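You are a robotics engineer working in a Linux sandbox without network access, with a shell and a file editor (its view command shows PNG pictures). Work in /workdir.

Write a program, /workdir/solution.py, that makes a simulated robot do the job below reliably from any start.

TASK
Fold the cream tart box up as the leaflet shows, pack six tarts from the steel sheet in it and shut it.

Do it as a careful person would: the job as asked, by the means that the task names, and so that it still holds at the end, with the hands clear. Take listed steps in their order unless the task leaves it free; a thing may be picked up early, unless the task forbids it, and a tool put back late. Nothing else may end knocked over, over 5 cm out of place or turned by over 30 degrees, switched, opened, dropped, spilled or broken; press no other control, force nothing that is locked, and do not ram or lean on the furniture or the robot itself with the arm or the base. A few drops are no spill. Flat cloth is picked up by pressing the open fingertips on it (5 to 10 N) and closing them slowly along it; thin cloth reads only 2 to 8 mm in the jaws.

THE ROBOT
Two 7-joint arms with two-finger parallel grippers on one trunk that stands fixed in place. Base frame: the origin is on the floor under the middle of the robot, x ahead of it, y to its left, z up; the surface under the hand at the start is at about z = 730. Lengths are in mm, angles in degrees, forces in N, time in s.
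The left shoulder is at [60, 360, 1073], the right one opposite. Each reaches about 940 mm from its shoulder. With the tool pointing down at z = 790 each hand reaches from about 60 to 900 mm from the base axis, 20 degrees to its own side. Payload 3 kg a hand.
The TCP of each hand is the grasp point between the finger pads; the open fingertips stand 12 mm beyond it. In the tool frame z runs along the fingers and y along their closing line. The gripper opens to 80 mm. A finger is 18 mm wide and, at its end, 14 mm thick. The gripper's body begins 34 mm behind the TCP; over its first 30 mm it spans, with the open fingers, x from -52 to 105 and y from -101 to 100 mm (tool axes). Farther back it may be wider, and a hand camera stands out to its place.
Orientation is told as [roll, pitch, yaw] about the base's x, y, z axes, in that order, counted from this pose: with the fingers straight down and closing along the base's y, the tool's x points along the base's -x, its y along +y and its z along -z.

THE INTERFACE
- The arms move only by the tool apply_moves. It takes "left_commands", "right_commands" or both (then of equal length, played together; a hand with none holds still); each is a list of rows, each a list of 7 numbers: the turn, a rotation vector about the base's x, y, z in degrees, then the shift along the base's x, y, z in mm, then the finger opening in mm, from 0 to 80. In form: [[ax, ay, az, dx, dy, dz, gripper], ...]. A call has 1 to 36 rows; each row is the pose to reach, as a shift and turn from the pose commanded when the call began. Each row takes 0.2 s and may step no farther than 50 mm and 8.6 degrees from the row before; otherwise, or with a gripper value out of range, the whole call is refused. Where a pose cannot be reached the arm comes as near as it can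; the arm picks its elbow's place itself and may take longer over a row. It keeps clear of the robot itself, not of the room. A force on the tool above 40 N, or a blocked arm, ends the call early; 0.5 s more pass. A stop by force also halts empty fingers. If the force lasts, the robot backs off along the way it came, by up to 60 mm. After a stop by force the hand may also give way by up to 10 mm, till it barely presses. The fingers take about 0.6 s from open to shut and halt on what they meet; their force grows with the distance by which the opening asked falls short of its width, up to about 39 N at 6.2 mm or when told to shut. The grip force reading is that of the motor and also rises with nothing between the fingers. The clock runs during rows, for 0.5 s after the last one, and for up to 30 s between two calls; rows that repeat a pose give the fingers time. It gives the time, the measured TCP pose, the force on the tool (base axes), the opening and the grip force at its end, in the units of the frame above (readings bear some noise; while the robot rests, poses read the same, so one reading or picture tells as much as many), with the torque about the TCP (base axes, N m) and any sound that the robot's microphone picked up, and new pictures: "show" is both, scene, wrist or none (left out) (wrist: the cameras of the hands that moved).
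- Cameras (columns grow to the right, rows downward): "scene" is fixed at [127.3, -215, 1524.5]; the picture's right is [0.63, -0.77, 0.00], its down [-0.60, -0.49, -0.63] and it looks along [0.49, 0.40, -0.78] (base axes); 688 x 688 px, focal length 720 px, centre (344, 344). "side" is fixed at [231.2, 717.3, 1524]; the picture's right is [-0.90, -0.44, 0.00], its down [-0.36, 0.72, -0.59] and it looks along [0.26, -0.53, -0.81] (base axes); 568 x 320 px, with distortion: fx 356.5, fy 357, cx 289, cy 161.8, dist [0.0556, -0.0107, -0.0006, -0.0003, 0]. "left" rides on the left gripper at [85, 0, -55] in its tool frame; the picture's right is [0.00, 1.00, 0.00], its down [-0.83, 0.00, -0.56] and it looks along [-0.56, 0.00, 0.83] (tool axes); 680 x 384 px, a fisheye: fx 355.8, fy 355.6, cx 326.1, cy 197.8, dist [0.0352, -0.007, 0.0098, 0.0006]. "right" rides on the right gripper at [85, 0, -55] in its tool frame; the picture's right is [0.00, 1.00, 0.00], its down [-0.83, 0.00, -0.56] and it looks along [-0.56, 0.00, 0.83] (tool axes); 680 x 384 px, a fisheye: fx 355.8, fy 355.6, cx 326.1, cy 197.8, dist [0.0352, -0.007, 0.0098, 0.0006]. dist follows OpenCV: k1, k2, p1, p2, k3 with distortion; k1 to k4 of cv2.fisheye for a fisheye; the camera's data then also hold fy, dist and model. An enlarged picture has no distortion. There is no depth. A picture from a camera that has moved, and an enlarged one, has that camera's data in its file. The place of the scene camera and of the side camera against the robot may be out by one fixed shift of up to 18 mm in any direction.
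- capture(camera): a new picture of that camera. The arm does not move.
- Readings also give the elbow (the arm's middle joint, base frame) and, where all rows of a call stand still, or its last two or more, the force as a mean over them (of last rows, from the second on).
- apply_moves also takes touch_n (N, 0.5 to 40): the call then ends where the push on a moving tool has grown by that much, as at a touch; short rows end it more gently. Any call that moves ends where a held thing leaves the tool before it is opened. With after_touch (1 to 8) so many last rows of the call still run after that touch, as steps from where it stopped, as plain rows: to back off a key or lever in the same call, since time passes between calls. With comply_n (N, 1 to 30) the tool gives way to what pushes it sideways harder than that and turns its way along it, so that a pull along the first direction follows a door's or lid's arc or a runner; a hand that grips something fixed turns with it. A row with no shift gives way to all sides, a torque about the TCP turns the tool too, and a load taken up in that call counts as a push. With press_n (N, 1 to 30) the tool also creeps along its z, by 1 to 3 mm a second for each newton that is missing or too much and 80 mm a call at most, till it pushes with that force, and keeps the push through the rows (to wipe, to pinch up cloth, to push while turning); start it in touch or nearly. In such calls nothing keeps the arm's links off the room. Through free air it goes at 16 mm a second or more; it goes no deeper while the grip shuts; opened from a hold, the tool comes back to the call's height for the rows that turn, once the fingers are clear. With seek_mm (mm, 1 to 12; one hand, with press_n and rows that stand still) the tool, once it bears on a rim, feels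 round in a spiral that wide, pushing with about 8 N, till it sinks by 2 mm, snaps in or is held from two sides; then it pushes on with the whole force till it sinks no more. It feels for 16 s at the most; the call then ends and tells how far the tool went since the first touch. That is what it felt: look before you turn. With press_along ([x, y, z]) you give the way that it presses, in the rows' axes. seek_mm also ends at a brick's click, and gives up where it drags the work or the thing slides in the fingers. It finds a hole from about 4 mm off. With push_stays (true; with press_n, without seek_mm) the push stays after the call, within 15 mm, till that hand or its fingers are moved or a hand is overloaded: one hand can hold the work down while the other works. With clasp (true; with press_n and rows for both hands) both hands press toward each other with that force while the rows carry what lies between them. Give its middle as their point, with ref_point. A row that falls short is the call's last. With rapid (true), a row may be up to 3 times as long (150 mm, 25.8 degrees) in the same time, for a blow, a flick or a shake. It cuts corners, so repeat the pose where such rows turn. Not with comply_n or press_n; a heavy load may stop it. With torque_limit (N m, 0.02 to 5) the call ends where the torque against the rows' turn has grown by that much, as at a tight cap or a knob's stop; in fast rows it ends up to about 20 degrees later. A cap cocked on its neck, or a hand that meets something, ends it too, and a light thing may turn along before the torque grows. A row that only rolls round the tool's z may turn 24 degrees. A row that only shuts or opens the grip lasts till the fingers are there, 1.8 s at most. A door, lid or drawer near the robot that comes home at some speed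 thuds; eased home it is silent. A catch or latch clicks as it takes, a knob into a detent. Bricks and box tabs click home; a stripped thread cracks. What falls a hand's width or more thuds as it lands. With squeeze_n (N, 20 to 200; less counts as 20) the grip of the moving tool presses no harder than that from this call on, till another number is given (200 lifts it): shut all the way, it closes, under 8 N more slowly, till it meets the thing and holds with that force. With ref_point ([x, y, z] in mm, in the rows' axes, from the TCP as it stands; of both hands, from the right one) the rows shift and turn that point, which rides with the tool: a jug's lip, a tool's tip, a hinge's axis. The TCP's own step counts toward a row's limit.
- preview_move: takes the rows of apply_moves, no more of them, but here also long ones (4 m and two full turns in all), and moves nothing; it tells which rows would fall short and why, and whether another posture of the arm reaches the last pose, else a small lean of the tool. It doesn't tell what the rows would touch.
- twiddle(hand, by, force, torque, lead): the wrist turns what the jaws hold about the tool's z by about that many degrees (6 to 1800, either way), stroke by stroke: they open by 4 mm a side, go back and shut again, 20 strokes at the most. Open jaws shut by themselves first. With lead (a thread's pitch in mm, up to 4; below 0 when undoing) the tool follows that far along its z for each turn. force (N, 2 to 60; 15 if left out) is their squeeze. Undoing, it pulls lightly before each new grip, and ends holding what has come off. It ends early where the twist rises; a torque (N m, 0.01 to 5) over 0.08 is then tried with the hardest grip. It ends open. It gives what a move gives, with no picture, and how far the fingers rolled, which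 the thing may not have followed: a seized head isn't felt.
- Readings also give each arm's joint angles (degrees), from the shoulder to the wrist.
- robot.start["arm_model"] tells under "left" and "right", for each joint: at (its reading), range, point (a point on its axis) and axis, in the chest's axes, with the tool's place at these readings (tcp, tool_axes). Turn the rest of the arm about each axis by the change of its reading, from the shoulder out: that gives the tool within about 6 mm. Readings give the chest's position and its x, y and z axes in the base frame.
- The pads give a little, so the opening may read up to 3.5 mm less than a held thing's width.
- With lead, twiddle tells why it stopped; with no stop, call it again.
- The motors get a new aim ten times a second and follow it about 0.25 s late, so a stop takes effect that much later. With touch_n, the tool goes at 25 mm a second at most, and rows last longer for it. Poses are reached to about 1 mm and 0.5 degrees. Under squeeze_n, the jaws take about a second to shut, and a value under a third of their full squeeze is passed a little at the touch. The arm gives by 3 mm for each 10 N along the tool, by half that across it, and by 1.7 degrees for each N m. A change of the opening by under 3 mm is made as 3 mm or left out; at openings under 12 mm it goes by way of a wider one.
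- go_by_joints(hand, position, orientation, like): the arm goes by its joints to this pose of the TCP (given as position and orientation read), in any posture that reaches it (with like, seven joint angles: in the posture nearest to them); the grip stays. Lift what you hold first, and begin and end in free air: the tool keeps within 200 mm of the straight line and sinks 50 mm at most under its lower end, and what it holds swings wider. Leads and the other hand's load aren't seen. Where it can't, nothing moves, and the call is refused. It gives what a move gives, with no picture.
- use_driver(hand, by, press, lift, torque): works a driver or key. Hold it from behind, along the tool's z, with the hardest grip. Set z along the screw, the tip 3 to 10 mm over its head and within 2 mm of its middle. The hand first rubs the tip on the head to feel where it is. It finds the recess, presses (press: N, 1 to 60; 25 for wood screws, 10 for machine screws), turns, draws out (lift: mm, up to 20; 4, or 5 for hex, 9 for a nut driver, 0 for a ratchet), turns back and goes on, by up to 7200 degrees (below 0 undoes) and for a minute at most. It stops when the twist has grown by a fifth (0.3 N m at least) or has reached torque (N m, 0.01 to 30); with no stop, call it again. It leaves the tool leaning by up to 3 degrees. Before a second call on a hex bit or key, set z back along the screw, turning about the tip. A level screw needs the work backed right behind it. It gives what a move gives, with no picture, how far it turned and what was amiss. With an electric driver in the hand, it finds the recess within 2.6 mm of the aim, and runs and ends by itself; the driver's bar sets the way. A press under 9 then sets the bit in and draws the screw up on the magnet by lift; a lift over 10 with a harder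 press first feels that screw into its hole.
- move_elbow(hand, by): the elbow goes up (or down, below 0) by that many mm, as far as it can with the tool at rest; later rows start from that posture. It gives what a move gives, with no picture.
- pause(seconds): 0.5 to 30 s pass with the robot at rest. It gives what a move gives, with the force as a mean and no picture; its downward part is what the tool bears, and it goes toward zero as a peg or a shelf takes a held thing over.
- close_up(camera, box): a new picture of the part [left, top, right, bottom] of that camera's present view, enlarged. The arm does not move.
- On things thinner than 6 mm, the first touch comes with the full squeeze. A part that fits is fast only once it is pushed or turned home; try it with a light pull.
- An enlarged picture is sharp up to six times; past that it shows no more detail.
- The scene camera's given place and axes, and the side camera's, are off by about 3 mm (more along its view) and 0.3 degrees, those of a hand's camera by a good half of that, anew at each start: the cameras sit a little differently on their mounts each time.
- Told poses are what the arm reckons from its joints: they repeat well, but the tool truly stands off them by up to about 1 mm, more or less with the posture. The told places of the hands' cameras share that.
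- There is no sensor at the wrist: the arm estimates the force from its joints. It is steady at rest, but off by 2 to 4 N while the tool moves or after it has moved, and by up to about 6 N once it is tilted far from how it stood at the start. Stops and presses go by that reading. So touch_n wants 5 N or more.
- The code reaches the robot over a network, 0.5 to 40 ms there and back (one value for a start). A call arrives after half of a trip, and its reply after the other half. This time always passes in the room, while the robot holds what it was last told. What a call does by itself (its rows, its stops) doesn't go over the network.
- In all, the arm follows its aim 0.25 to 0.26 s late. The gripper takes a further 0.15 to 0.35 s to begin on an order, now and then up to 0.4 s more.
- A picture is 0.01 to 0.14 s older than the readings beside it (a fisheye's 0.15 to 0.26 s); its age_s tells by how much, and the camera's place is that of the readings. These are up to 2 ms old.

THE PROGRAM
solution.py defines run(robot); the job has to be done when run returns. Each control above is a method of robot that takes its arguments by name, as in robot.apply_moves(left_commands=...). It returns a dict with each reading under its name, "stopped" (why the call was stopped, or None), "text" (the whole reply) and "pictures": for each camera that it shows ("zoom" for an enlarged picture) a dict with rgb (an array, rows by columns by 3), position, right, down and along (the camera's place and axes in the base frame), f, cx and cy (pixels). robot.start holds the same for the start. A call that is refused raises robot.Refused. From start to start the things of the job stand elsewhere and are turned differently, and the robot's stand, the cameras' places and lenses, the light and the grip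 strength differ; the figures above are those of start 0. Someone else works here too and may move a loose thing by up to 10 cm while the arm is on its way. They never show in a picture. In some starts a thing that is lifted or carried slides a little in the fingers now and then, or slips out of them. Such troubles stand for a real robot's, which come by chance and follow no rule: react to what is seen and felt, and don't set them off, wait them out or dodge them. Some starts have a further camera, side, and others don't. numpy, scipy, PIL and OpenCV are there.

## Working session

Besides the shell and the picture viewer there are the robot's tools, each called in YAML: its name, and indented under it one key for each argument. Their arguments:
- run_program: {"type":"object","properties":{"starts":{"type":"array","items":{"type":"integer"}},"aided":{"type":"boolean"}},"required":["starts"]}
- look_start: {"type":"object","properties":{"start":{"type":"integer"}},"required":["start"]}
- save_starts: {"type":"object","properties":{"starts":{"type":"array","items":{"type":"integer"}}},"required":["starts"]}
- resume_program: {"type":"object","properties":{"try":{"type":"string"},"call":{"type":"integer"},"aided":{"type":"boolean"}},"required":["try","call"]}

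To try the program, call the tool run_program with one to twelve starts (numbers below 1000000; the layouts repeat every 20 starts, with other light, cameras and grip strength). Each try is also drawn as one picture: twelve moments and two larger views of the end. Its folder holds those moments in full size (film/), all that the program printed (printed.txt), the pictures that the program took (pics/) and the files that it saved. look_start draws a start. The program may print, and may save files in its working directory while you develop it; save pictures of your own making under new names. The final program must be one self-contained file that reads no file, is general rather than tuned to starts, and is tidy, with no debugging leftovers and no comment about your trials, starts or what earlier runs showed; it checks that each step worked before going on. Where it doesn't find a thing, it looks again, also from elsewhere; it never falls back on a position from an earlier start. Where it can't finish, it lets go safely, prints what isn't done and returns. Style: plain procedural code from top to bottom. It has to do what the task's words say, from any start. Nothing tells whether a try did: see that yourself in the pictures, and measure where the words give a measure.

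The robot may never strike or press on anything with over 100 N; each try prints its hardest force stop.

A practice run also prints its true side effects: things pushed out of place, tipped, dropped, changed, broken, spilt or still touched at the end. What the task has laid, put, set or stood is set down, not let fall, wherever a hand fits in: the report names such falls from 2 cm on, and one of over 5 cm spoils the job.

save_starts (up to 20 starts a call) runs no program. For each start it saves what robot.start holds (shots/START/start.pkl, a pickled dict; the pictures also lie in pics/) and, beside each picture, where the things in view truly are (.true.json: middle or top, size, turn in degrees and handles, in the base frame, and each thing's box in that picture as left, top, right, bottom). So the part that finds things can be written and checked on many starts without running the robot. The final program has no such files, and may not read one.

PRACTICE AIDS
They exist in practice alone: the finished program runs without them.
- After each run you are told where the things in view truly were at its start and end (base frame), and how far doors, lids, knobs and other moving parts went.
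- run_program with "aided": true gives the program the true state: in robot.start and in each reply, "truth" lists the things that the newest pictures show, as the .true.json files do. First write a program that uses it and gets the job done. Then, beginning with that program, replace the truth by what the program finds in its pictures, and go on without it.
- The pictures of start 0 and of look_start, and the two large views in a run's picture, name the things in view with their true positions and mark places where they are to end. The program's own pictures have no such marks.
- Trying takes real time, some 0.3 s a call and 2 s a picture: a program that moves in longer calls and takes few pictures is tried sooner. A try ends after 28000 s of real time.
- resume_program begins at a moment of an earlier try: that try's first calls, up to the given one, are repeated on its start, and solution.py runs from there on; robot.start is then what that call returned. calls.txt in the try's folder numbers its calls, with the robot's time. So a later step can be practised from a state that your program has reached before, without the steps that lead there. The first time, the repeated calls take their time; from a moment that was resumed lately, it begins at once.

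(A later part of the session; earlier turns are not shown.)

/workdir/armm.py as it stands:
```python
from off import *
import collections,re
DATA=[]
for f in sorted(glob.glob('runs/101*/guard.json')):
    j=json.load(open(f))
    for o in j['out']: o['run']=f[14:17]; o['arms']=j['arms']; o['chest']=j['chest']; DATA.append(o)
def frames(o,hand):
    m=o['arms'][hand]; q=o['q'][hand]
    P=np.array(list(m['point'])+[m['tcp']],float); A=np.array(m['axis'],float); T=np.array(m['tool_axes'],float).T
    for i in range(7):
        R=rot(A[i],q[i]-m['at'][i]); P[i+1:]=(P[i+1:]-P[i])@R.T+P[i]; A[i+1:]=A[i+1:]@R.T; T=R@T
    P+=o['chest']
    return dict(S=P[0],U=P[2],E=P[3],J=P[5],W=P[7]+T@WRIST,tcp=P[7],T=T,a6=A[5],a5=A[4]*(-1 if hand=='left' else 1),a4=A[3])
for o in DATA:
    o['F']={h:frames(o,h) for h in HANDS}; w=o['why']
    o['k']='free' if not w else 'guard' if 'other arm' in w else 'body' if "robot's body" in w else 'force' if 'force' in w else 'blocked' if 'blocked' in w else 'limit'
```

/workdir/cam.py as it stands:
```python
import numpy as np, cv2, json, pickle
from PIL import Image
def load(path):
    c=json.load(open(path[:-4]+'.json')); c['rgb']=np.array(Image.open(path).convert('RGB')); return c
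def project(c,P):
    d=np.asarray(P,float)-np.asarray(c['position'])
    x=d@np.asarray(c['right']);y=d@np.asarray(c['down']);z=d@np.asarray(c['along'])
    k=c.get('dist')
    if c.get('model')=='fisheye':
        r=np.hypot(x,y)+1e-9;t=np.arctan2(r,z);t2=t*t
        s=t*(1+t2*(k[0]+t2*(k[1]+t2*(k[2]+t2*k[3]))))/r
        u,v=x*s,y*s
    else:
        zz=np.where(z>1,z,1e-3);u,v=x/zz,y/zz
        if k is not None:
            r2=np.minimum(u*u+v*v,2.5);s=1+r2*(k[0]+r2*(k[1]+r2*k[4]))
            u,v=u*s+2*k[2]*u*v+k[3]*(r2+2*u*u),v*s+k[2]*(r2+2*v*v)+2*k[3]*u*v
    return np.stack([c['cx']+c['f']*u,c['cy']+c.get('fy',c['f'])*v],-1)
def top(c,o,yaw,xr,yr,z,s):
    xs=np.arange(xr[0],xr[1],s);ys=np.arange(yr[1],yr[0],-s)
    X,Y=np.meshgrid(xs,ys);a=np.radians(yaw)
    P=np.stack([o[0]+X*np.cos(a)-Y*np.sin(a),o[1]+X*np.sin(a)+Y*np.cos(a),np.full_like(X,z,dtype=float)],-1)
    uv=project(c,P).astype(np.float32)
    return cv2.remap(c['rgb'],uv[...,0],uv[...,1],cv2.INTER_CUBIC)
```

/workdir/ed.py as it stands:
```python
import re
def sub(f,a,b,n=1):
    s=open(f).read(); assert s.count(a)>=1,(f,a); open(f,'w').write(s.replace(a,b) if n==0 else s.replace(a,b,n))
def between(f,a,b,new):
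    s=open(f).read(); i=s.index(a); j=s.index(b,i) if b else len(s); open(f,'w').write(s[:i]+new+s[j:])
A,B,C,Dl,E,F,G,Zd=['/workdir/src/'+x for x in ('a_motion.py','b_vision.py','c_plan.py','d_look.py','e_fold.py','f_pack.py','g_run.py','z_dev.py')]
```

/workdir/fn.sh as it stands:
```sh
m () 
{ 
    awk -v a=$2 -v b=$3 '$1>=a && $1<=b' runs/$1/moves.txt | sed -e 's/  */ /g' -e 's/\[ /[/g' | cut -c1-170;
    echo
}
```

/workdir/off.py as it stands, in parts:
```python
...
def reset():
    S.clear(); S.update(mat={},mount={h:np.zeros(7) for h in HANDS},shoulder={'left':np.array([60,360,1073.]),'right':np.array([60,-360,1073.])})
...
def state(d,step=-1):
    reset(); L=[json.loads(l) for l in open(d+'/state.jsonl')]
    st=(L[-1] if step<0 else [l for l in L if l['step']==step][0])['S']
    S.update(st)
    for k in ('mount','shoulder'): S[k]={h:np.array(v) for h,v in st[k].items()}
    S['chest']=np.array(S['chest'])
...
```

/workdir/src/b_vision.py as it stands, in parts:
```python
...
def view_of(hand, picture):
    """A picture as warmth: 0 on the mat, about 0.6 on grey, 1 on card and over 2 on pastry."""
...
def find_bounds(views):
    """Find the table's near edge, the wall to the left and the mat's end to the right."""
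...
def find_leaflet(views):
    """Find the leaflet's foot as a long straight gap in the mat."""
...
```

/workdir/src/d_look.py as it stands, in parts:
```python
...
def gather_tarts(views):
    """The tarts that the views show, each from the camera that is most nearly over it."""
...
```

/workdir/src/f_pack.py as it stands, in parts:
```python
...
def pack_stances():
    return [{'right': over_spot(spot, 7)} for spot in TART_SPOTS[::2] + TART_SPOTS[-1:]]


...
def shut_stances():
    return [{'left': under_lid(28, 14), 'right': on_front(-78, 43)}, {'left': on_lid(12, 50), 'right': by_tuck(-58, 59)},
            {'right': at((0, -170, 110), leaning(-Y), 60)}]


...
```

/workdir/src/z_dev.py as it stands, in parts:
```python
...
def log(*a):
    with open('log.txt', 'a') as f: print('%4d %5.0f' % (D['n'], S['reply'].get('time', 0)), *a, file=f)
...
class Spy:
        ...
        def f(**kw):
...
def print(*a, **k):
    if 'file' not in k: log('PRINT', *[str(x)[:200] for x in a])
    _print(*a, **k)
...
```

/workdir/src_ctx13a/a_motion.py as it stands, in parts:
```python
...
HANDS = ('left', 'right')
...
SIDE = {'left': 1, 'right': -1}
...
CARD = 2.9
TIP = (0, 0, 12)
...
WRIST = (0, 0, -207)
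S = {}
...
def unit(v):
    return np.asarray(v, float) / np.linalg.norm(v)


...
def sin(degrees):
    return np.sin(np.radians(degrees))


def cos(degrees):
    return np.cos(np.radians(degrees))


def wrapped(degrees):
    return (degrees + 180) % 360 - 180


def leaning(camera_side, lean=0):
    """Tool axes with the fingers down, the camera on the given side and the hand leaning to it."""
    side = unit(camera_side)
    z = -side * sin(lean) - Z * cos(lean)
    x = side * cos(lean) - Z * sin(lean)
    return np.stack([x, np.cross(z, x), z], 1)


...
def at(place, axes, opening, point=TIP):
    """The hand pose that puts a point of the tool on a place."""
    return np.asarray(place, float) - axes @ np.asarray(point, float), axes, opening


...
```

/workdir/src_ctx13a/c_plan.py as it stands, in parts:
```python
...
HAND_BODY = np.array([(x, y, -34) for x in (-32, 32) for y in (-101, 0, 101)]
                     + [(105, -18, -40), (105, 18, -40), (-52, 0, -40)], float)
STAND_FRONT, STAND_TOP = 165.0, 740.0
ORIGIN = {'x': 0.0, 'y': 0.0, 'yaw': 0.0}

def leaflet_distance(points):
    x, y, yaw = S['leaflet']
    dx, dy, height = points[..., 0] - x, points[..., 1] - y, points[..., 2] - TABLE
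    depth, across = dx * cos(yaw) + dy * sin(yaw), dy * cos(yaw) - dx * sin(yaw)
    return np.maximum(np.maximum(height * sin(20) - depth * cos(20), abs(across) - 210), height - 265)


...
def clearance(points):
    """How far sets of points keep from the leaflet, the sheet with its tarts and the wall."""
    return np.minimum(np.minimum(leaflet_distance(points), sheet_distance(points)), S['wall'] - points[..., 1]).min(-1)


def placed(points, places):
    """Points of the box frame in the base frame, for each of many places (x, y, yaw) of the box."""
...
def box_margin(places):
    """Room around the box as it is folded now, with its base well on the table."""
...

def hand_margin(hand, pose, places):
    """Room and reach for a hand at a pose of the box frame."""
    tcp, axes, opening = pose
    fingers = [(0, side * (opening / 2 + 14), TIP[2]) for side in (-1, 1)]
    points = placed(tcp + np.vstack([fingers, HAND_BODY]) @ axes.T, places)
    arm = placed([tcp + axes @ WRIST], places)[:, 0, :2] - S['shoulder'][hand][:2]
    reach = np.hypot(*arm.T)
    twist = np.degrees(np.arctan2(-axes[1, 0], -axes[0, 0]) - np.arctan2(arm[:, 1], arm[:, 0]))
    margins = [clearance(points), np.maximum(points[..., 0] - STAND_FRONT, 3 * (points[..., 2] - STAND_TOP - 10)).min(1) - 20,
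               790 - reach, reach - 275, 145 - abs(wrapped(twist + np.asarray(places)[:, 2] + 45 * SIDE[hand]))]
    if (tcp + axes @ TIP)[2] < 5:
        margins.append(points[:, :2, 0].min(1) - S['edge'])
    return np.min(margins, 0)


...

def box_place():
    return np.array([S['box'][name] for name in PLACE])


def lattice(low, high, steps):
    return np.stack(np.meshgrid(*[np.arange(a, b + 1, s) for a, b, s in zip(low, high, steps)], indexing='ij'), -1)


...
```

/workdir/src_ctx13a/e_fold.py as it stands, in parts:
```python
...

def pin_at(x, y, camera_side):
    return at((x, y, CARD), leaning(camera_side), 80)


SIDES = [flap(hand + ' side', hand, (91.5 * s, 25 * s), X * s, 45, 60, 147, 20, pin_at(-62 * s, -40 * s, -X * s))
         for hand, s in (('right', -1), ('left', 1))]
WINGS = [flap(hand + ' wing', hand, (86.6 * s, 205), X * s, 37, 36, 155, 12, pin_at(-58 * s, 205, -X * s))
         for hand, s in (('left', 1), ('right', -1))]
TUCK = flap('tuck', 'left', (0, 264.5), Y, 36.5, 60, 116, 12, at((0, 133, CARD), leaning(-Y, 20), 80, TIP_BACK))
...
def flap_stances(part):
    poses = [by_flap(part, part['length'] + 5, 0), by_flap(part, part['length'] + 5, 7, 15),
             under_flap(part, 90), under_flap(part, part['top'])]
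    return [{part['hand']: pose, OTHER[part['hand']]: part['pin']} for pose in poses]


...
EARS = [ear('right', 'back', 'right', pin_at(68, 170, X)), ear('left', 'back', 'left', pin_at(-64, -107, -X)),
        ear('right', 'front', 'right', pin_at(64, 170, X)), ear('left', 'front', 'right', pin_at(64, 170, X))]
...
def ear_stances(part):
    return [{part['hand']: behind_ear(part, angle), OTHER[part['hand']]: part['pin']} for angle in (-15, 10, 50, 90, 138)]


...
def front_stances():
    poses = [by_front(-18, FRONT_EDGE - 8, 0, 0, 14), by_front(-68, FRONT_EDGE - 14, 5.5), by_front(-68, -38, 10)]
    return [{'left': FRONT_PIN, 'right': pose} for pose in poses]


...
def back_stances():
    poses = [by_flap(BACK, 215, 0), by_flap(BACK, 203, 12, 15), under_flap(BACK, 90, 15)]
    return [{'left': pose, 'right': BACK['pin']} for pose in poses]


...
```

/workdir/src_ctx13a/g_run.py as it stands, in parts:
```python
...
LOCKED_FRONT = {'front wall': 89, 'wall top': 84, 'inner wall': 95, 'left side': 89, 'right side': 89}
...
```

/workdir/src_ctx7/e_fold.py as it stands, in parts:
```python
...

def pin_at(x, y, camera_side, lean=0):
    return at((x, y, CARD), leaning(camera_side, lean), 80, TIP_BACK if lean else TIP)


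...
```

```bash
cd /workdir && cat > t_g2.py <<'EOF'
from armm import *
for o in DATA:
    w=o['why'] or ''
    if 'force' in w: o['k']='force'
    elif 'blocked' in w: o['k']='blocked'
def fr(D):
    out={}
    for h in HANDS:
        g=lambda k: np.array([o['F'][h][k] for o in D])
        J,W,T,a6,E=g('J'),g('W'),g('T'),g('a6'),g('E'); z=T[:,:,2]
        u=(J-W)/np.linalg.norm(J-W,axis=1,keepdims=True); side=np.cross(u,z)
        a5=g('a5'); a5=a5*np.sign(((E-J)*a5).sum(1))[:,None]
        out[h]=dict(J=J,W=W,u=u,side=side,z=z,a5=a5,n5=np.cross(side,a5),T=T,E=E)
    return out
G=[o for o in DATA if o['k']=='guard']; Fr=[o for o in DATA if o['k']=='free']; Fo=[o for o in DATA if o['k']=='force']
FG,FF,FO=fr(G),fr(Fr),fr(Fo)
if __name__=='__main__':
    print(len(G),len(Fr),len(Fo)); print({k:v[0].round(2) for k,v in FG['left'].items()})
    def spheres(f,p,n):
        p=p.reshape(-1,4); C=[]
        for i,(a,b,c,r) in enumerate(p):
            if i<n[0]: C.append(f['J']+a*f['a5']+b*f['side']+c*f['n5'])
            elif i<n[0]+n[1]: C.append(f['W']+a*f['u']+b*f['side']+c*f['z'])
            else: C.append(f['W']+f['T']@np.array([a,b,c]))
        return np.stack(C,1),p[:,3]
    def dist(F,p,n,soft=0):
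        (a,r),(b,_)=spheres(F['left'],p,n),spheres(F['right'],p,n)
        d=(np.linalg.norm(a[:,:,None]-b[:,None],axis=-1)-r[:,None]-r).reshape(len(a),-1)
        return (d.min(1),d.argmin(1)) if not soft else -soft*np.log(np.exp(-(d-d.min(1,keepdims=True))/soft).sum(1))+d.min(1)
    rng=np.random.default_rng(0)
    for n,p0 in (((4,2,1),[(0,-60,0,55),(90,-70,0,45),(170,-30,0,50),(250,0,0,60),(88,0,0,55),(0,0,0,55),(0,0,70,50)]),
                 ((4,2,1),[(0,60,0,55),(90,70,0,45),(170,30,0,50),(250,0,0,60),(88,0,0,55),(0,0,0,55),(0,0,70,50)]),
                 ((5,3,2),[(0,60,0,55),(60,70,0,45),(120,60,0,45),(180,30,0,50),(250,0,0,60),(88,0,0,55),(0,0,0,55),(0,0,-50,50),(0,0,70,50),(0,0,120,40)])):
        best=None
        for t in range(3):
            p1=np.array(p0,float).ravel(); p=p1+rng.normal(0,8,len(p1))*(t>0)
            for soft in (6,2,0.5):
                r=least_squares(lambda p: np.r_[dist(FG,p,n,soft),np.minimum(dist(FF,p,n,soft),0),0.08*(p-p1)],p,loss='soft_l1',f_scale=3,max_nfev=40); p=r.x
            if best is None or r.cost<best[0]: best=r.cost,p
        p=best[1]; d,i=dist(FG,p,n); K=len(p)//4
        print(n,'cost %.0f'%best[0],'guard pct',np.percentile(d,[1,5,25,50,75,95,99]),'free',np.sort(dist(FF,p,n)[0])[:6]); print(p.reshape(-1,4).round().astype(int).tolist())
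        print(collections.Counter((int(x//K),int(x%K)) for x in i).most_common(14))
EOF
time python3 t_g2.py
```

```text
293 375 99
{'J': array([ 301.64,  262.67, 1004.46]), 'W': array([ 376.53,  216.34, 1004.3 ]), 'u': array([-0.85,  0.53,  0.  ]), 'side': array([-0.53, -0.85, -0.  ]), 'z': array([-0.,  0., -1.]), 'a5': array([-0.12,  0.07,  0.99]), 'n5': array([-0.84,  0.52, -0.14]), 'T': array([[-0.98,  0.19, -0.  ],
       [ 0.19,  0.98,  0.  ],
       [ 0.  ,  0.  , -1.  ]]), 'E': array([ 180.91,  319.45, 1373.83])}
(4, 2, 1) cost 5086 guard pct [-45.31 -18.05  -4.22   0.39   4.7   16.07  21.26] free [-15.4  -12.25  -8.45  -7.13  -7.05  -6.2 ]
[[-88, -116, -48, -9], [58, -105, -7, 39], [69, 81, -1, 37], [250, 0, 0, 60], [93, 89, 13, 37], [10, -6, -20, 65], [36, 1, 111, 89]]
[((4, 5), 91), ((6, 6), 83), ((4, 6), 30), ((2, 5), 25), ((5, 5), 17), ((4, 4), 13), ((4, 0), 11), ((6, 5), 10), ((5, 0), 4), ((6, 0), 4), ((1, 5), 3), ((4, 1), 1), ((5, 6), 1)]
(4, 2, 1) cost 5156 guard pct [-46.09 -16.95  -4.76   0.45   4.86  16.02  32.17] free [-16.5  -13.5   -9.84  -8.38  -8.06  -7.63]
[[-12, 100, 24, 26], [72, 130, -15, -4], [133, 91, 35, 17], [250, 0, 0, 60], [104, -13, 10, 42], [28, -15, -12, 80], [36, 2, 113, 89]]
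[((0, 5), 97), ((6, 6), 88), ((0, 6), 34), ((5, 5), 21), ((6, 5), 18), ((1, 5), 11), ((4, 5), 8), ((0, 0), 7), ((2, 5), 5), ((4, 6), 3), ((5, 6), 1)]
(5, 3, 2) cost 2954 guard pct [-16.23 -11.23  -3.3    0.21   3.07  12.63  18.15] free [-4.97 -4.83 -1.43 -1.29 -0.71 -0.06]
[[-32, 124, 2, 8], [-2, 97, 26, 25], [90, 84, -7, 42], [180, 30, 0, 50], [250, 0, 0, 60], [55, -15, -28, 77], [14, -6, 60, 65], [15, -4, -25, 63], [13, -53, 111, 50], [29, 30, 134, 70]]
[((1, 7), 46), ((0, 6), 35), ((9, 9), 25), ((6, 6), 23), ((0, 7), 20), ((1, 6), 17), ((2, 7), 15), ((8, 9), 12), ((9, 6), 11), ((8, 6), 10), ((0, 5), 9), ((6, 9), 8), ((9, 8), 8), ((6, 8), 7)]
real	0m58.491s
user	1m42.904s
sys	0m6.962s
```

```bash
cd /workdir && cat > t_g3.py <<'EOF'
from t_g2 import *
def spheres(f,p):
    hs,hr,fa,fs,fr_,ls,lr,wt,wr,wm,mr,hx,hy,hz,hR,cx,cz,cr,fr2=p
    J,W,z,s,u,a5,T=f['J'],f['W'],f['z'],f['side'],f['u'],f['a5'],f['T']
    L=[(J+hs*s,hr),(J+fa*a5+fs*s,fr_),(J+230*a5,fr2),(J+ls*s,lr),(W+wt*z,wr),(W+wm*z,mr),(W+T@np.array([hx,hy,hz]),hR),(W+T@np.array([hx,-hy,hz]),hR),(W+T@np.array([hx,0,hz]),hR),(W+T@np.array([cx,0,cz]),cr)]
    return np.stack([c for c,_ in L],1),np.array([r for _,r in L])
def dist(F,p,soft=0):
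    (a,r),(b,_)=spheres(F['left'],p),spheres(F['right'],p)
    d=(np.linalg.norm(a[:,:,None]-b[:,None],axis=-1)-r[:,None]-r).reshape(len(a),-1)
    return (d.min(1),d.argmin(1)) if not soft else -soft*np.log(np.exp(-(d-d.min(1,keepdims=True))/soft).sum(1))+d.min(1)
if __name__=='__main__':
  rng=np.random.default_rng(0)
  p1=np.array([80,55,90,80,50,0,58,-35,58,50,60,0,65,135,48,80,150,40,60.]); R=[]
  for t in range(6):
    p=p1+rng.normal(0,12,len(p1))*(t>0)
    for soft in (6,2,0.5):
        r=least_squares(lambda p: np.r_[dist(FG,p,soft),np.minimum(dist(FF,p,soft),0),0.15*(p-p1)],p,loss='soft_l1',f_scale=3,max_nfev=30); p=r.x
    R.append((r.cost,p)); print(int(r.cost),p.round().astype(int))
  p=min(R,key=lambda r:r[0])[1]; d,i=dist(FG,p); K=10
  print('guard pct',np.percentile(d,[1,5,25,50,75,95,99]),'free',np.sort(dist(FF,p)[0])[:6],'force',np.percentile(dist(FO,p)[0],[1,5,25,50,75,95,99]))
  for k,n in collections.Counter(i).most_common(14): print(divmod(int(k),K),n,np.percentile(d[i==k],[0,25,50,75,100]))
  print(collections.Counter(divmod(int(k),K) for k in dist(FO,p)[1]).most_common(10))
EOF
time python3 t_g3.py
```

```text
3971 [ 86  42  70  86  33 -15  53 -36  55  64  55  25  35 140  64  80 150  40  60]
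5206 [ 85  42  71  86  32 -71  81 -38  56  67  55 122 188 131 -45  49 148  91  60]
4163 [ 48  43  68  89  31  87  41 -37  55  63  55  26  35 141  65  80 150  40 108]
3971 [ 86  42  70  86  33 -15  53 -36  55  64  55  25  35 140  64  80 150  40  60]
3982 [ 85  43 104  82  30 -15  53 -35  55  61  55  25  35 137  64  80 150  40  60]
3971 [ 86  42  70  86  33 -15  53 -36  55  64  55  25  35 140  64  80 150  40  60]
guard pct [-25.12 -15.72  -3.68   0.05   4.25  14.11  26.95] free [-11.05  -4.04  -2.18  -0.78  -0.53   0.48] force [-21.04 -16.95  -4.04   6.94  18.28  28.39  31.58]
(0, 4) 59 [-4.2  -0.87  0.61  3.24 26.81]
(0, 5) 44 [-8.37 -0.56  3.33  7.13 30.13]
(1, 4) 23 [-6.92 -2.57  0.72  2.16 34.46]
(5, 5) 23 [-16.77  -7.36  -2.5    1.81  24.06]
(6, 6) 22 [-16.11 -11.07  -0.83   3.5    9.58]
(0, 0) 16 [-34.07 -21.98 -15.52 -10.97   7.55]
(6, 5) 15 [-5.67 -1.96  3.08  6.79 11.53]
(5, 7) 12 [-18.27  -9.58  -4.77   0.97   6.41]
(4, 4) 10 [-17.79 -12.03  -2.28   5.08  14.71]
(7, 7) 8 [-6.57 -4.27 -1.78 -0.48  2.09]
(7, 6) 8 [-4.85  0.84  4.98  7.84 20.92]
(7, 5) 8 [-13.14  -1.23   0.21   4.07   4.84]
(5, 4) 7 [-9.31 -7.87 -7.57 -5.81 -4.06]
(6, 7) 7 [-12.99  -2.44   3.79   7.33  25.79]
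[((7, 6), 31), ((6, 7), 26), ((7, 7), 16), ((6, 6), 14), ((8, 7), 4), ((5, 6), 2), ((8, 6), 2), ((7, 8), 1), ((0, 4), 1), ((4, 4), 1)]
real	0m29.542s
user	0m51.946s
sys	0m5.734s
```

```bash
cd /workdir && cat > t_g4.py <<'EOF'
from t_g2 import *
for o in DATA:
    if o['k'] in ('body','limit') and 'stretch' not in o['why']:
        h=o['mover']; f=o['F'][h]; print(o['k'],h,'W',f['W'].round(),'J',f['J'].round(),'x',f['T'][:,0].round(1),'z',f['T'][:,2].round(2),'d %.0f'%np.linalg.norm(f['J']-f['S']),np.array(o['q'][h]).round())
print([round(np.linalg.norm(o['F'][o['mover']]['J']-o['F'][o['mover']]['S'])) for o in DATA if 'stretch' in (o['why'] or '')])
o=dict(DATA[0]); 
for j4 in (6,30,132,160,174):
    o['q']={'left':[0,0,0,j4,0,50,0]}; f=frames(o,'left'); print(j4,np.linalg.norm(f['J']-f['S']).round(1))
o['q']={'left':[0,0,0,120,0,50,0],'right':[0,0,0,120,0,50,0]}
for h in HANDS: print(h,frames(o,h)['T'][:,0].round(2),frames({**o,'q':{h:[0,0,0,120,0,50,30]}},h)['T'][:,0].round(2))
fr_=[(h,o['F'][h]) for o in DATA if o['k']=='free' for h in HANDS]
for h,f in sorted(fr_,key=lambda a:a[1]['J'][0])[:8]: print(h,'W',f['W'].round(),'J',f['J'].round())
EOF
python3 t_g4.py; grep -h "robot's body\|joint . at\|joint ., " runs/099*/log.txt runs/100*/log.txt | cut -c1-200 | head
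```

```text
 301   631    !!  ["left hand out of reach, approached as far as the arm can: row 3 (row 3: the arm would meet the robot's body; short by 11.0 mm and 0.0 degrees)"]
 329   693    !!  ["left hand out of reach, approached as far as the arm can: row 3 (row 3: the arm would meet the robot's body; short by 10.0 mm and 0.0 degrees)"]
 330   694    !!  ["left hand out of reach, approached as far as the arm can: row 5 (row 5: the arm would meet the robot's body; short by 9.0 mm and 0.0 degrees)"]
 331   695    !!  ["left hand out of reach, approached as far as the arm can: row 5 (row 5: the arm would meet the robot's body; short by 9.0 mm and 0.0 degrees)"]
 332   697    !!  ["left hand out of reach, approached as far as the arm can: row 5 (row 5: the arm would meet the robot's body; short by 9.0 mm and 0.0 degrees)"]
 333   698    !!  ["left hand out of reach, approached as far as the arm can: row 5 (row 5: the arm would meet the robot's body; short by 9.0 mm and 0.0 degrees)"]
 334   700    !!  ["left hand out of reach, approached as far as the arm can: row 1 (row 1: the arm would meet the robot's body; short by 36.0 mm and 0.0 degrees)"]
 335   701    !!  ["left hand out of reach, approached as far as the arm can: row 5 (row 5: the arm would meet the robot's body; short by 9.0 mm and 0.0 degrees)"]
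 336   703    !!  ["left hand out of reach, approached as far as the arm can: row 5 (row 5: the arm would meet the robot's body; short by 9.0 mm and 0.0 degrees)"]
 337   704    !!  ["left hand out of reach, approached as far as the arm can: row 5 (row 5: the arm would meet the robot's body; short by 9.0 mm and 0.0 degrees)"]Traceback (most recent call last):
  File "/workdir/t_g4.py", line 4, in <module>
    h=o['mover']; f=o['F'][h]; print(o['k'],h,'W',f['W'].round(),'J',f['J'].round(),'x',f['T'][:,0].round(1),'z',f['T'][:,2].round(2),'d %.0f'%np.linalg.norm(f['J']-f['S']),np.array(o['q'][h]).round())
                    ~~~~~~^^^
TypeError: unhashable type: 'list'
```

View /workdir/runs/100_start45/film.png

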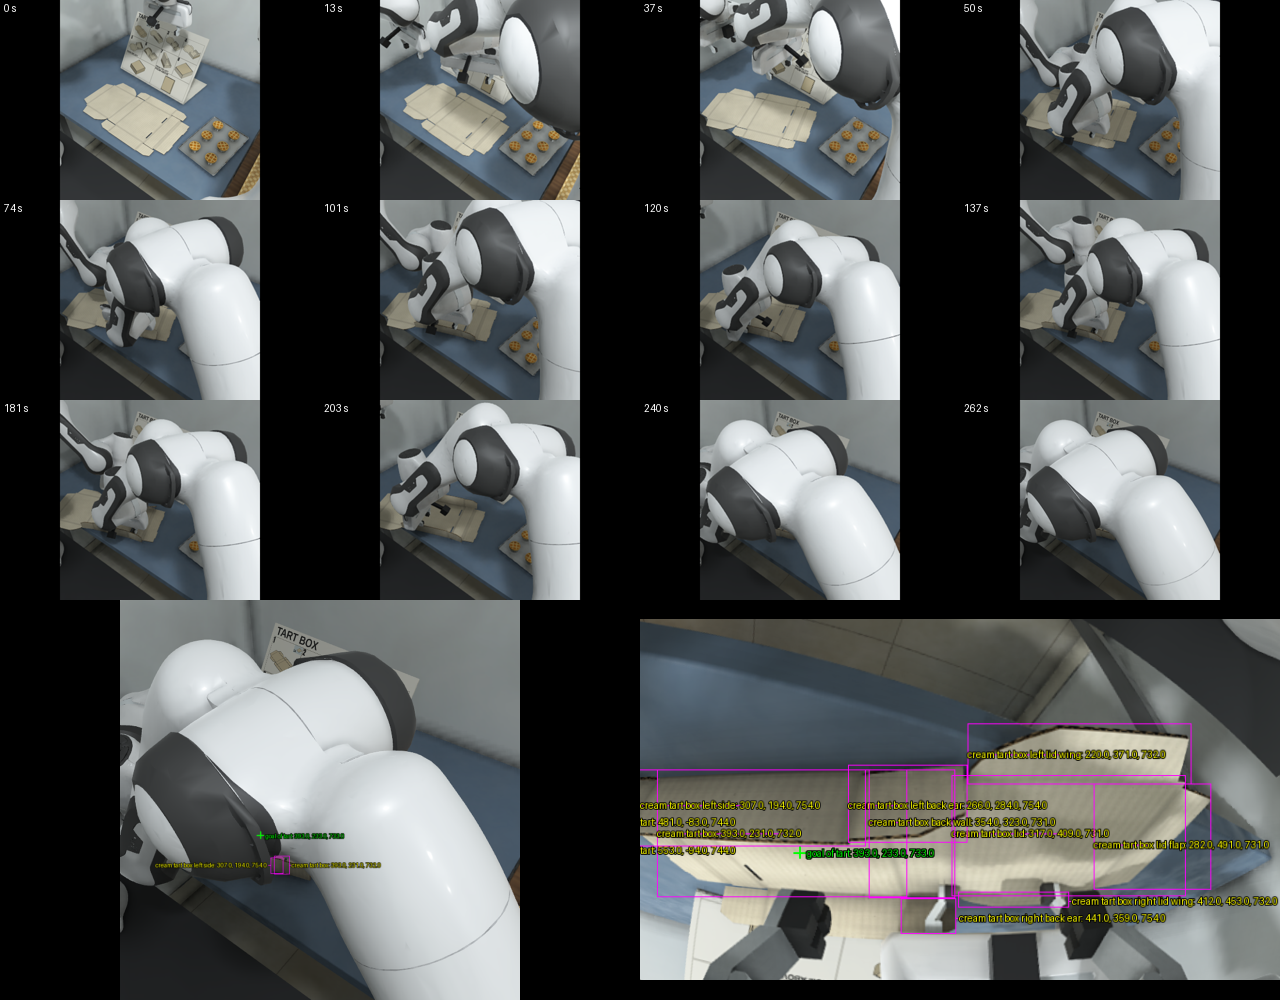

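```bash
cd /workdir && sed -i "s/h=o\['mover'\];/h=min(HANDS,key=lambda h:np.linalg.norm(o['F'][h]['J']-o['F'][h]['S']));/; s/^print(\[round.*/print([max(round(np.linalg.norm(o['F'][h]['J']-o['F'][h]['S'])) for h in HANDS) for o in DATA if 'stretch' in (o['why'] or '')])/" t_g4.py && python3 t_g4.py;  grep -h "robot's body\|joint . at\|joint ., " runs/099*/log.txt runs/100*/log.txt -l; . fn.sh;  m 100_start44 299 301; grep -h "loc" runs/100_start44/log.txt | awk '$1<=301' | tail -1 | cut -c1-80
```

```text
body left W [ 287.  156. 1002.] J [267. 242. 995.] x [-0.3  0.9 -0.1] z [-0.05 -0.09 -1.  ] d 251 [ 159.  -14. -132.  167.  -51.    6.    5.]
body left W [ 287.  156. 1002.] J [267. 241. 995.] x [-0.3  0.9 -0.1] z [-0.05 -0.09 -0.99] d 251 [ 159.  -14. -132.  167.  -51.    6.    5.]
body left W [ 287.  156. 1002.] J [267. 241. 995.] x [-0.3  0.9 -0.1] z [-0.05 -0.09 -0.99] d 251 [ 159.  -14. -132.  167.  -51.    6.    5.]
body left W [ 287.  156. 1002.] J [267. 241. 995.] x [-0.3  0.9 -0.1] z [-0.05 -0.09 -0.99] d 251 [ 159.  -14. -132.  167.  -51.    6.    5.]
body left W [ 287.  156. 1001.] J [267. 241. 995.] x [-0.3  0.9 -0.1] z [-0.05 -0.09 -1.  ] d 251 [ 159.  -14. -132.  167.  -51.    6.    5.]
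body left W [ 357.  229. 1009.] J [332. 313. 995.] x [ 0.5  0.8 -0.3] z [-0.17 -0.22 -0.96] d 287 [-79.  72.  75. 161. -84.  58. -48.]
body left W [ 357.  230. 1010.] J [332. 313. 995.] x [ 0.5  0.8 -0.3] z [-0.17 -0.22 -0.96] d 287 [-79.  72.  75. 161. -85.  58. -48.]
body left W [ 357.  230. 1010.] J [332. 313. 995.] x [ 0.5  0.8 -0.3] z [-0.17 -0.22 -0.96] d 287 [-79.  72.  75. 161. -85.  58. -48.]
body left W [ 357.  230. 1010.] J [332. 313. 995.] x [ 0.5  0.8 -0.3] z [-0.17 -0.22 -0.96] d 287 [-79.  72.  75. 161. -85.  58. -48.]
body left W [ 357.  230. 1010.] J [332. 313. 995.] x [ 0.5  0.8 -0.3] z [-0.17 -0.22 -0.96] d 287 [-79.  72.  75. 161. -85.  58. -48.]
body left W [ 357.  230. 1010.] J [332. 313. 995.] x [ 0.5  0.8 -0.3] z [-0.17 -0.22 -0.96] d 287 [-79.  72.  75. 161. -85.  58. -48.]
limit left W [ 399.  323. 1091.] J [ 476.  365. 1094.] x [-0.7  0.6 -0.3] z [ 0.19 -0.27 -0.94] d 417 [ 164.  -10. -165.  137. -148.  -26.  113.]
body left W [341. 288. 988.] J [259. 322. 984.] x [ 0.2  0.9 -0.4] z [-0.11 -0.36 -0.92] d 222 [ 119.  -25. -116.  172.  -22.    3.  -82.]
[719, 719, 719, 719, 719, 719, 719, 719, 719, 719, 719, 719, 719, 719, 719]
6 707.7
30 719.1
132 439.8
160 291.8
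174 212.5
left [-0.98  0.   -0.17] [-0.85 -0.5  -0.15]
right [-0.98  0.   -0.17] [-0.85  0.5  -0.15]
right W [261. -12. 992.] J [180. -42. 977.]
right W [ 251.   56. 1070.] J [ 183.    4. 1048.]
right W [215.  73. 998.] J [190.  -8. 975.]
right W [ 269. -153. 1099.] J [ 191. -194. 1099.]
right W [ 269.  -40. 1099.] J [ 199.  -93. 1099.]
right W [ 269.  -89. 1099.] J [ 203. -148. 1099.]
right W [ 273.   63. 1071.] J [ 204.   12. 1054.]
right W [ 167.  149. 1022.] J [ 205.   69. 1023.]
runs/099_start42/log.txt
runs/099_start43/log.txt
runs/100_start44/log.txt
runs/100_start48/log.txt
299 583.9 press_down L [137.3 205.1 75.6] F [-2.1 0.3 0.9] g36.3/0.1 sw 23 ey 405 | R* [-57.2 204.3 2.9] F [-8.6 3.1 26. ] g79.5/0.0 sw 10 ey -145 | 
300 584.7 skim_height L* [137.3 204.8 72.3] F [-2.4 -0.2 0.6] g36.3/0.0 sw 24 ey 403 | R [-57.1 204.3 2.9] F [-7.9 2.6 25.4] g79.5/0.0 sw 10 ey -144 | 
301 585.6 let_go L [137.4 205. 72.4] F [-2.2 -0.4 0.4] g36.3/0.0 sw 24 ey 403 | R* [-56.6 203.8 2.7] F [-8.5 3.6 31.5] g79.5/0.1 sw 10 ey -144 | 

 293   574   located moved 1.5 (554.6 230.0 91.8) rs=89 ls=89 rbe=82 lbe=82 rfe=
```

```bash
cd /workdir && cat > newplan.py <<'EOF'
UPPER_ARM, FOREARM, FOREARM_BEND, WRIST_OFFSET = 326.6, 392.8, 12.1, 88.0
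BALL_RADII = np.array([42, 33, 53, 55, 55, 60, 64, 64], np.float32)


def units(vectors):
    return vectors / np.linalg.norm(vectors, axis=-1, keepdims=True)


def dot(a, b):
    return (a * b).sum(-1, keepdims=True)


def arm_shape(hand, tcp, axes, tilt=0):
    """The arm for each of many hand poses, with its elbow up or tilted outward by an angle.

    Gives the elbow, the forearm's end, balls that stand for forearm, wrist and hand, and the last joint's angle.
    """
    shoulder, down = S['shoulder'][hand], axes[..., 2]
    wrist = tcp + axes @ WRIST
    home = units(shoulder - wrist - down * dot(shoulder - wrist, down))
    swing = np.zeros((len(tcp), 1))
    for step in (45, 22.5, 11, 6, 3, 1.5, 0):
        back = home * cos(swing) + np.cross(down, home) * sin(swing)
        end, right = wrist + WRIST_OFFSET * back, np.cross(back, down)
        span = np.linalg.norm(end - shoulder, axis=-1, keepdims=True)
        line = (end - shoulder) / span
        level = units(np.cross(Z, line))
        up = np.cross(line, level) * cos(tilt) + level * sin(tilt * SIDE[hand])
        bend = np.degrees(np.arccos(np.clip((span ** 2 + FOREARM ** 2 - UPPER_ARM ** 2) / (2 * span * FOREARM), -1, 1)))
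        forearm = up * sin(bend + FOREARM_BEND) - line * cos(bend + FOREARM_BEND)
        swing -= step * np.sign(dot(forearm, right))
    elbow = end + FOREARM * (up * sin(bend) - line * cos(bend))
    balls = [end + 86 * right, end + 86 * right + 70 * forearm, end - 15 * right, wrist - 36 * down, wrist + 64 * down,
             end + 230 * forearm, tcp + axes @ (25, 35, -67), tcp + axes @ (25, -35, -67)]
    twist = np.degrees(np.arctan2(dot(axes[..., 0], right), dot(axes[..., 0], back)))[:, 0]
    return elbow, end, np.stack(balls, 1), twist, swing
EOF
cat > t_g5.py <<'EOF'
from t_g2 import *
exec(open('newplan.py').read())
reset()
err=[]
for o in DATA[::7]:
    for h in HANDS:
        f=o['F'][h]; l=unit(f['J']-f['S']); lev=unit(np.cross(Z,l)); up=np.cross(l,lev); e=f['E']-f['S']
        tilt=np.degrees(np.arctan2(e@lev,e@up))*SIDE[h]
        E,J,B,tw,sw=arm_shape(h,f['tcp'][None],f['T'][None],tilt)
        err.append((np.linalg.norm(E[0]-f['E']),np.linalg.norm(J[0]-f['J']),wrapped(tw[0]*SIDE[h]-o['q'][h][6]),tilt,sw[0,0],o['q'][h][5]))
err=np.array(err); print(np.percentile(abs(err),[25,50,75,90,97],axis=0)); print(err[err[:,1]>15][:12])
EOF
python3 t_g5.py
```

```text
[[ 0.22  0.65  0.41  1.49  4.   18.98]
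 [ 0.4   1.17  0.76  5.76 13.   31.1 ]
 [ 0.6   1.62  1.04 19.46 29.   43.65]
 [ 0.83  2.    1.3  55.76 46.   60.83]
 [ 1.77  4.63  3.01 67.9  62.33 79.05]]
[[  47.5   128.11  -93.37    6.74  -89.    -17.7 ]
 [   7.26   22.83   14.89    3.84  -89.      5.7 ]
 [  47.87  111.12  -78.34   17.94  -68.     -9.3 ]
 [ 106.48  175.84 -175.06    2.74  -29.    -25.9 ]
 [  26.36  109.39  -76.89   10.52  -49.     -6.1 ]
 [  79.1   142.43  108.     19.57   89.    -28.1 ]]
```

```bash
cd /workdir && python3 - <<'EOF'
from ed import *
between(C,'def hand_margin(hand, pose, places):','def box_place():','''def units(vectors):
    return vectors / np.linalg.norm(vectors, axis=-1, keepdims=True)


def dot(a, b):
    return (a * b).sum(-1, keepdims=True)


def arm_shape(hand, tcp, axes, tilt):
    """The arm at each of many hand poses, with its elbow up or tilted outward by an angle.

    Gives the elbow, balls that stand for forearm, wrist and hand, and how far the joints keep from their ends.
    """
    shoulder, down = S['shoulder'][hand], axes[..., 2]
    wrist = tcp + axes @ WRIST
    home = units(shoulder - wrist - down * dot(shoulder - wrist, down))
    swing = np.zeros((len(tcp), 1))
    for step in (45, 22.5, 11, 6, 3, 0):
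        back = home * cos(swing) + np.cross(down, home) * sin(swing)
        end, right = wrist + WRIST_OFFSET * back, np.cross(back, down)
        span = np.linalg.norm(end - shoulder, axis=-1, keepdims=True)
        line = (end - shoulder) / span
        level = units(np.cross(Z, line))
        up = np.cross(line, level) * cos(tilt) + level * sin(tilt * SIDE[hand])
        bend = np.degrees(np.arccos(np.clip((span ** 2 + FOREARM ** 2 - UPPER_ARM ** 2) / (2 * span * FOREARM), -1, 1)))
        forearm = up * sin(bend + FOREARM_BEND) - line * cos(bend + FOREARM_BEND)
        swing -= step * np.sign(dot(forearm, right))
    balls = [end + 86 * right, end + 86 * right + 70 * forearm, end - 15 * right, wrist - 36 * down, wrist + 64 * down,
             end + 230 * forearm, tcp + axes @ (25, 35, -67), tcp + axes @ (25, -35, -67)]
    twist = np.degrees(np.arctan2(dot(axes[..., 0], right), dot(axes[..., 0], back)))
    spare = [715 - span, np.hypot(*(end - shoulder).T[:2])[:, None] - 212, 80 - abs(swing),
             160 - abs(wrapped(twist * SIDE[hand] + 45))]
    return end + FOREARM * (up * sin(bend) - line * cos(bend)), np.stack(balls, 1), np.min(spare, 0)[:, 0]


def stance_margin(stance, places, tilt):
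    """Room and reach for the arms, with their hands at poses of the box frame and the left elbow tilted."""
    margins, arms = [], []
    for hand, (tcp, axes, opening) in stance.items():
        fingers = [(0, side * (opening / 2 + 14), TIP[2]) for side in (-1, 1)]
        points = placed(tcp + np.vstack([fingers, HAND_BODY]) @ axes.T, places)
        frame = placed(np.vstack([tcp, tcp + axes.T]), places)
        elbow, balls, spare = arm_shape(hand, frame[:, 0], (frame[:, 1:] - frame[:, :1]).swapaxes(1, 2), tilt * (hand == 'left'))
        arms.append(balls)
        margins += [clearance(points), np.maximum(points[..., 0] - STAND_FRONT, 3 * (points[..., 2] - STAND_TOP - 10)).min(1) - 20,
                    spare, S['wall'] - elbow[:, 1] - 80,
                    (np.minimum(leaflet_distance(balls), S['wall'] - balls[..., 1]) - BALL_RADII)[:, :6].min(1)]
        if (tcp + axes @ TIP)[2] < 5:
            margins.append(points[:, :2, 0].min(1) - S['edge'])
    if len(arms) == 2:
        apart = np.linalg.norm(arms[0][:, :, None] - arms[1][:, None], axis=-1) - BALL_RADII - BALL_RADII[:, None]
        margins.append(apart.min((1, 2)) - 5)
    return np.min(margins, 0)


def work_margin(stances, places, tilt=0):
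    """The least room that the box and the arms have at each place. A stance gives a pose for one or both hands."""
    places = np.asarray(places)
    margins = box_margin(places)
    for stance in stances:
        hopeful = margins > max(min(margins.max(), 0) - 40, -100)
        if hopeful.any():
            margins[hopeful] = np.minimum(margins[hopeful], stance_margin(stance, places[hopeful], tilt))
    return margins


''')
sub(C,"ORIGIN = {","UPPER_ARM, FOREARM, FOREARM_BEND, WRIST_OFFSET = 326.6, 392.8, 12.1, 88.0\nBALL_RADII = np.array([42, 33, 53, 55, 55, 60, 64, 64])\nORIGIN = {")
sub(E,'''def pin_at(x, y, camera_side):
    return at((x, y, CARD), leaning(camera_side), 80)''','''def pin_at(x, y, camera_side, lean=0):
    return at((x, y, CARD), leaning(camera_side, lean), 80, (9 * np.sign(lean), 0, TIP[2]))''')
EOF
cat > mklay.py <<'EOF'
from off import *
import pickle
L={}
for d in sorted(glob.glob('runs/099*')+glob.glob('runs/100*')+glob.glob('runs/104*'),key=lambda d:int(d.split('start')[1])):
    state(d,1); call=[json.loads(l) for l in open(d+'/state.jsonl')][1]['call']; S['mat']={}
    caps=[int(c[0]) for c in (l.split() for l in open(d+'/calls.txt')) if c[-1]=='capture' and int(c[0])<=call]
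    F=[f for f in sorted(glob.glob(d+'/pics/*.png')) if f[:-4].split('_')[-1] in HANDS][:len(caps)+2]
    V=[view_of(f[:-4].split('_')[-1],load(f)) for f in F[2:]+F[:2]]
    find_bounds(V); t=gather_tarts(V); S['sheet']=cv2.minAreaRect(np.float32(t)); find_leaflet(V)
    L[int(d.split('start')[1])]={k:S[k] for k in ('edge','wall','mat end','sheet','leaflet','box','sheet top')}
pickle.dump(L,open('L20.pkl','wb'))
EOF
python3 mklay.py; nproc
cat > t_v.py <<'EOF'
from off import *
import pickle, multiprocessing as mp
L=pickle.load(open('L20.pkl','rb'))
UP={'right side':85,'left side':85}
EARUP={p['name']:82 for p in EARS}
def table(variants,folded,tilts=(0,20),yaws=(-20,110),pr=True):
    global job
    def job(s):
        reset(); S.update(L[s]); S['box']={**S['box'],**folded}
        P=lattice((S['edge']+40,-40,yaws[0]),(S['edge']+400,400,yaws[1]),(15,15,6)).reshape(-1,3)
        P=P[box_margin(P)>-15]; out=[]
        for name,st in variants:
            for t in tilts:
                m=work_margin(st,P,t); p=P[m.argmax()]
                Q=p+lattice((-12,-12,-4),(12,12,4),(4,4,2)).reshape(-1,3); m=work_margin(st,Q,t); out.append((m.max(),Q[m.argmax()]))
        return out
    with mp.Pool(os.cpu_count()) as pool: R=pool.map(run_job,list(L))
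    M=np.array([[m for m,_ in r] for r in R]); names=['%s t%d'%(n,t) for n,_ in variants for t in tilts]
    if pr:
        print(' '*26,' '.join('%3d'%s for s in L))
        for i,n in enumerate(names): print('%-26s'%n,' '.join('%3.0f'%min(m,99) for m in M[:,i]),'| min %.0f'%M[:,i].min())
    return names,M,R
def run_job(s): return job(s)
if __name__=='__main__':
    t=time.time()
    table([('rs',flap_stances(SIDES[0]))],{}); table([('ls',flap_stances(SIDES[1]))],{'right side':85})
    table([(p['name'],ear_stances(p)) for p in EARS]+[('front',front_stances())],UP)
    F_={**UP,**EARUP,**LOCKED_FRONT}
    table([(p['name'],flap_stances(p)) for p in WINGS+[TUCK]]+[('back',back_stances())],F_)
    table([('pack',pack_stances()),('shut',shut_stances())],{**F_,'back wall':35,'left wing':90,'right wing':90,'tuck':65},tilts=(0,))
    print(time.time()-t)
EOF
OMP_NUM_THREADS=1 OPENBLAS_NUM_THREADS=1 python3 t_v.py
```

```text
2
                            40  41  42  43  44  45  46  47  48  49  50  51  52  53  54  55  56  57  58  59
rs t0                       30  14   9  19  21   6  47  47  14  16  13  45  30  40  44  14  60  59  30  49 | min 6
rs t20                      32  32  32  38  25  15  44  44  26  36  32  44  38  44  44  29  44  44  34  46 | min 15
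                            40  41  42  43  44  45  46  47  48  49  50  51  52  53  54  55  56  57  58  59
ls t0                       17  13  13  13  13  13  21  26  13  13  13  31  13  25  27  13  31  29  13  35 | min 13
ls t20                      37  16  19  28  18   6  44  39  15  21  19  44  42  44  50  19  44  45  30  50 | min 6
                            40  41  42  43  44  45  46  47  48  49  50  51  52  53  54  55  56  57  58  59
right back ear t0            3  18  14  29  13   1  31  31   6  17  11  31  31  31  31   1  31  31  24  24 | min 1
right back ear t20          31  18  16  31  28  14  31  31  19  22  24  31  31  31  31  19  31  31  31  31 | min 14
left back ear t0            44  44  44  44  44  44  44  44  44  44  44  44  44  44  44  44  44  44  44  44 | min 44
left back ear t20           44  44  44  44  38  38  44  44  44  44  44  44  44  44  44  44  44  44  44  44 | min 38
right front ear t0          38  39  39  44  38  28  48  54  38  41  38  56  48  55  50  34  61  65  47  52 | min 28
right front ear t20         47  41  38  44  38  32  48  38  38  41  38  50  44  44  50  32  48  37  44  50 | min 32
left front ear t0           19  35  44  46  51  50  31  52  42  42  47  38  47  50  21  50  46  52  31  31 | min 19
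left front ear t20          40  38  44  38  38  38  44  50  38  44  44  46  44  50  39  38  50  50  44  44 | min 38
front t0                    30  31  38  49  44  49  52  55  33  35  44  60  59  63  35  49  60  60  40  47 | min 30
front t20                   44  38  44  38  38  38  44  50  38  44  38  50  44  50  44  38  50  50  44  50 | min 38
                            40  41  42  43  44  45  46  47  48  49  50  51  52  53  54  55  56  57  58  59
left wing t0                -2   0   0   0   0  -0  -1   0   0   0   0  -1   0   0   2   0  -1   0  -2  -1 | min -2
left wing t20                9  19  20  20   7  14  26  32  11  20  14  29  26  32  38  14  32  32  11  32 | min 7
right wing t0                5  21  35  28   8  10  33  54  13  26  26  30  44  54  40  26  40  54  13  30 | min 5
right wing t20               5  14  20  26  13  14  26  38  13  20  21  28  32  37  38  20  38  32  13  30 | min 5
tuck t0                     40  44  47  47  47  45  47  47  47  47  45  47  47  50  41  47  53  54  47  47 | min 40
tuck t20                    38  44  44  44  38  38  44  50  38  44  38  50  44  50  38  38  50  50  44  50 | min 38
back t0                     44  44  44  44  44  44  44  44  44  44  44  44  44  44  44  44  44  44  44  44 | min 44
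back t20                    44  44  44  44  44  38  44  44  44  44  44  44  44  44  44  44  44  44  44  44 | min 38
                            40  41  42  43  44  45  46  47  48  49  50  51  52  53  54  55  56  57  58  59
pack t0                     49  67  78  78  78  79  71  80  80  79  79  80  78  80  48  80  80  80  66  69 | min 48
shut t0                     52  50  44  44  38  32  50  44  44  44  44  50  50  44  50  38  50  44  50  50 | min 32
29.61584234237671
```

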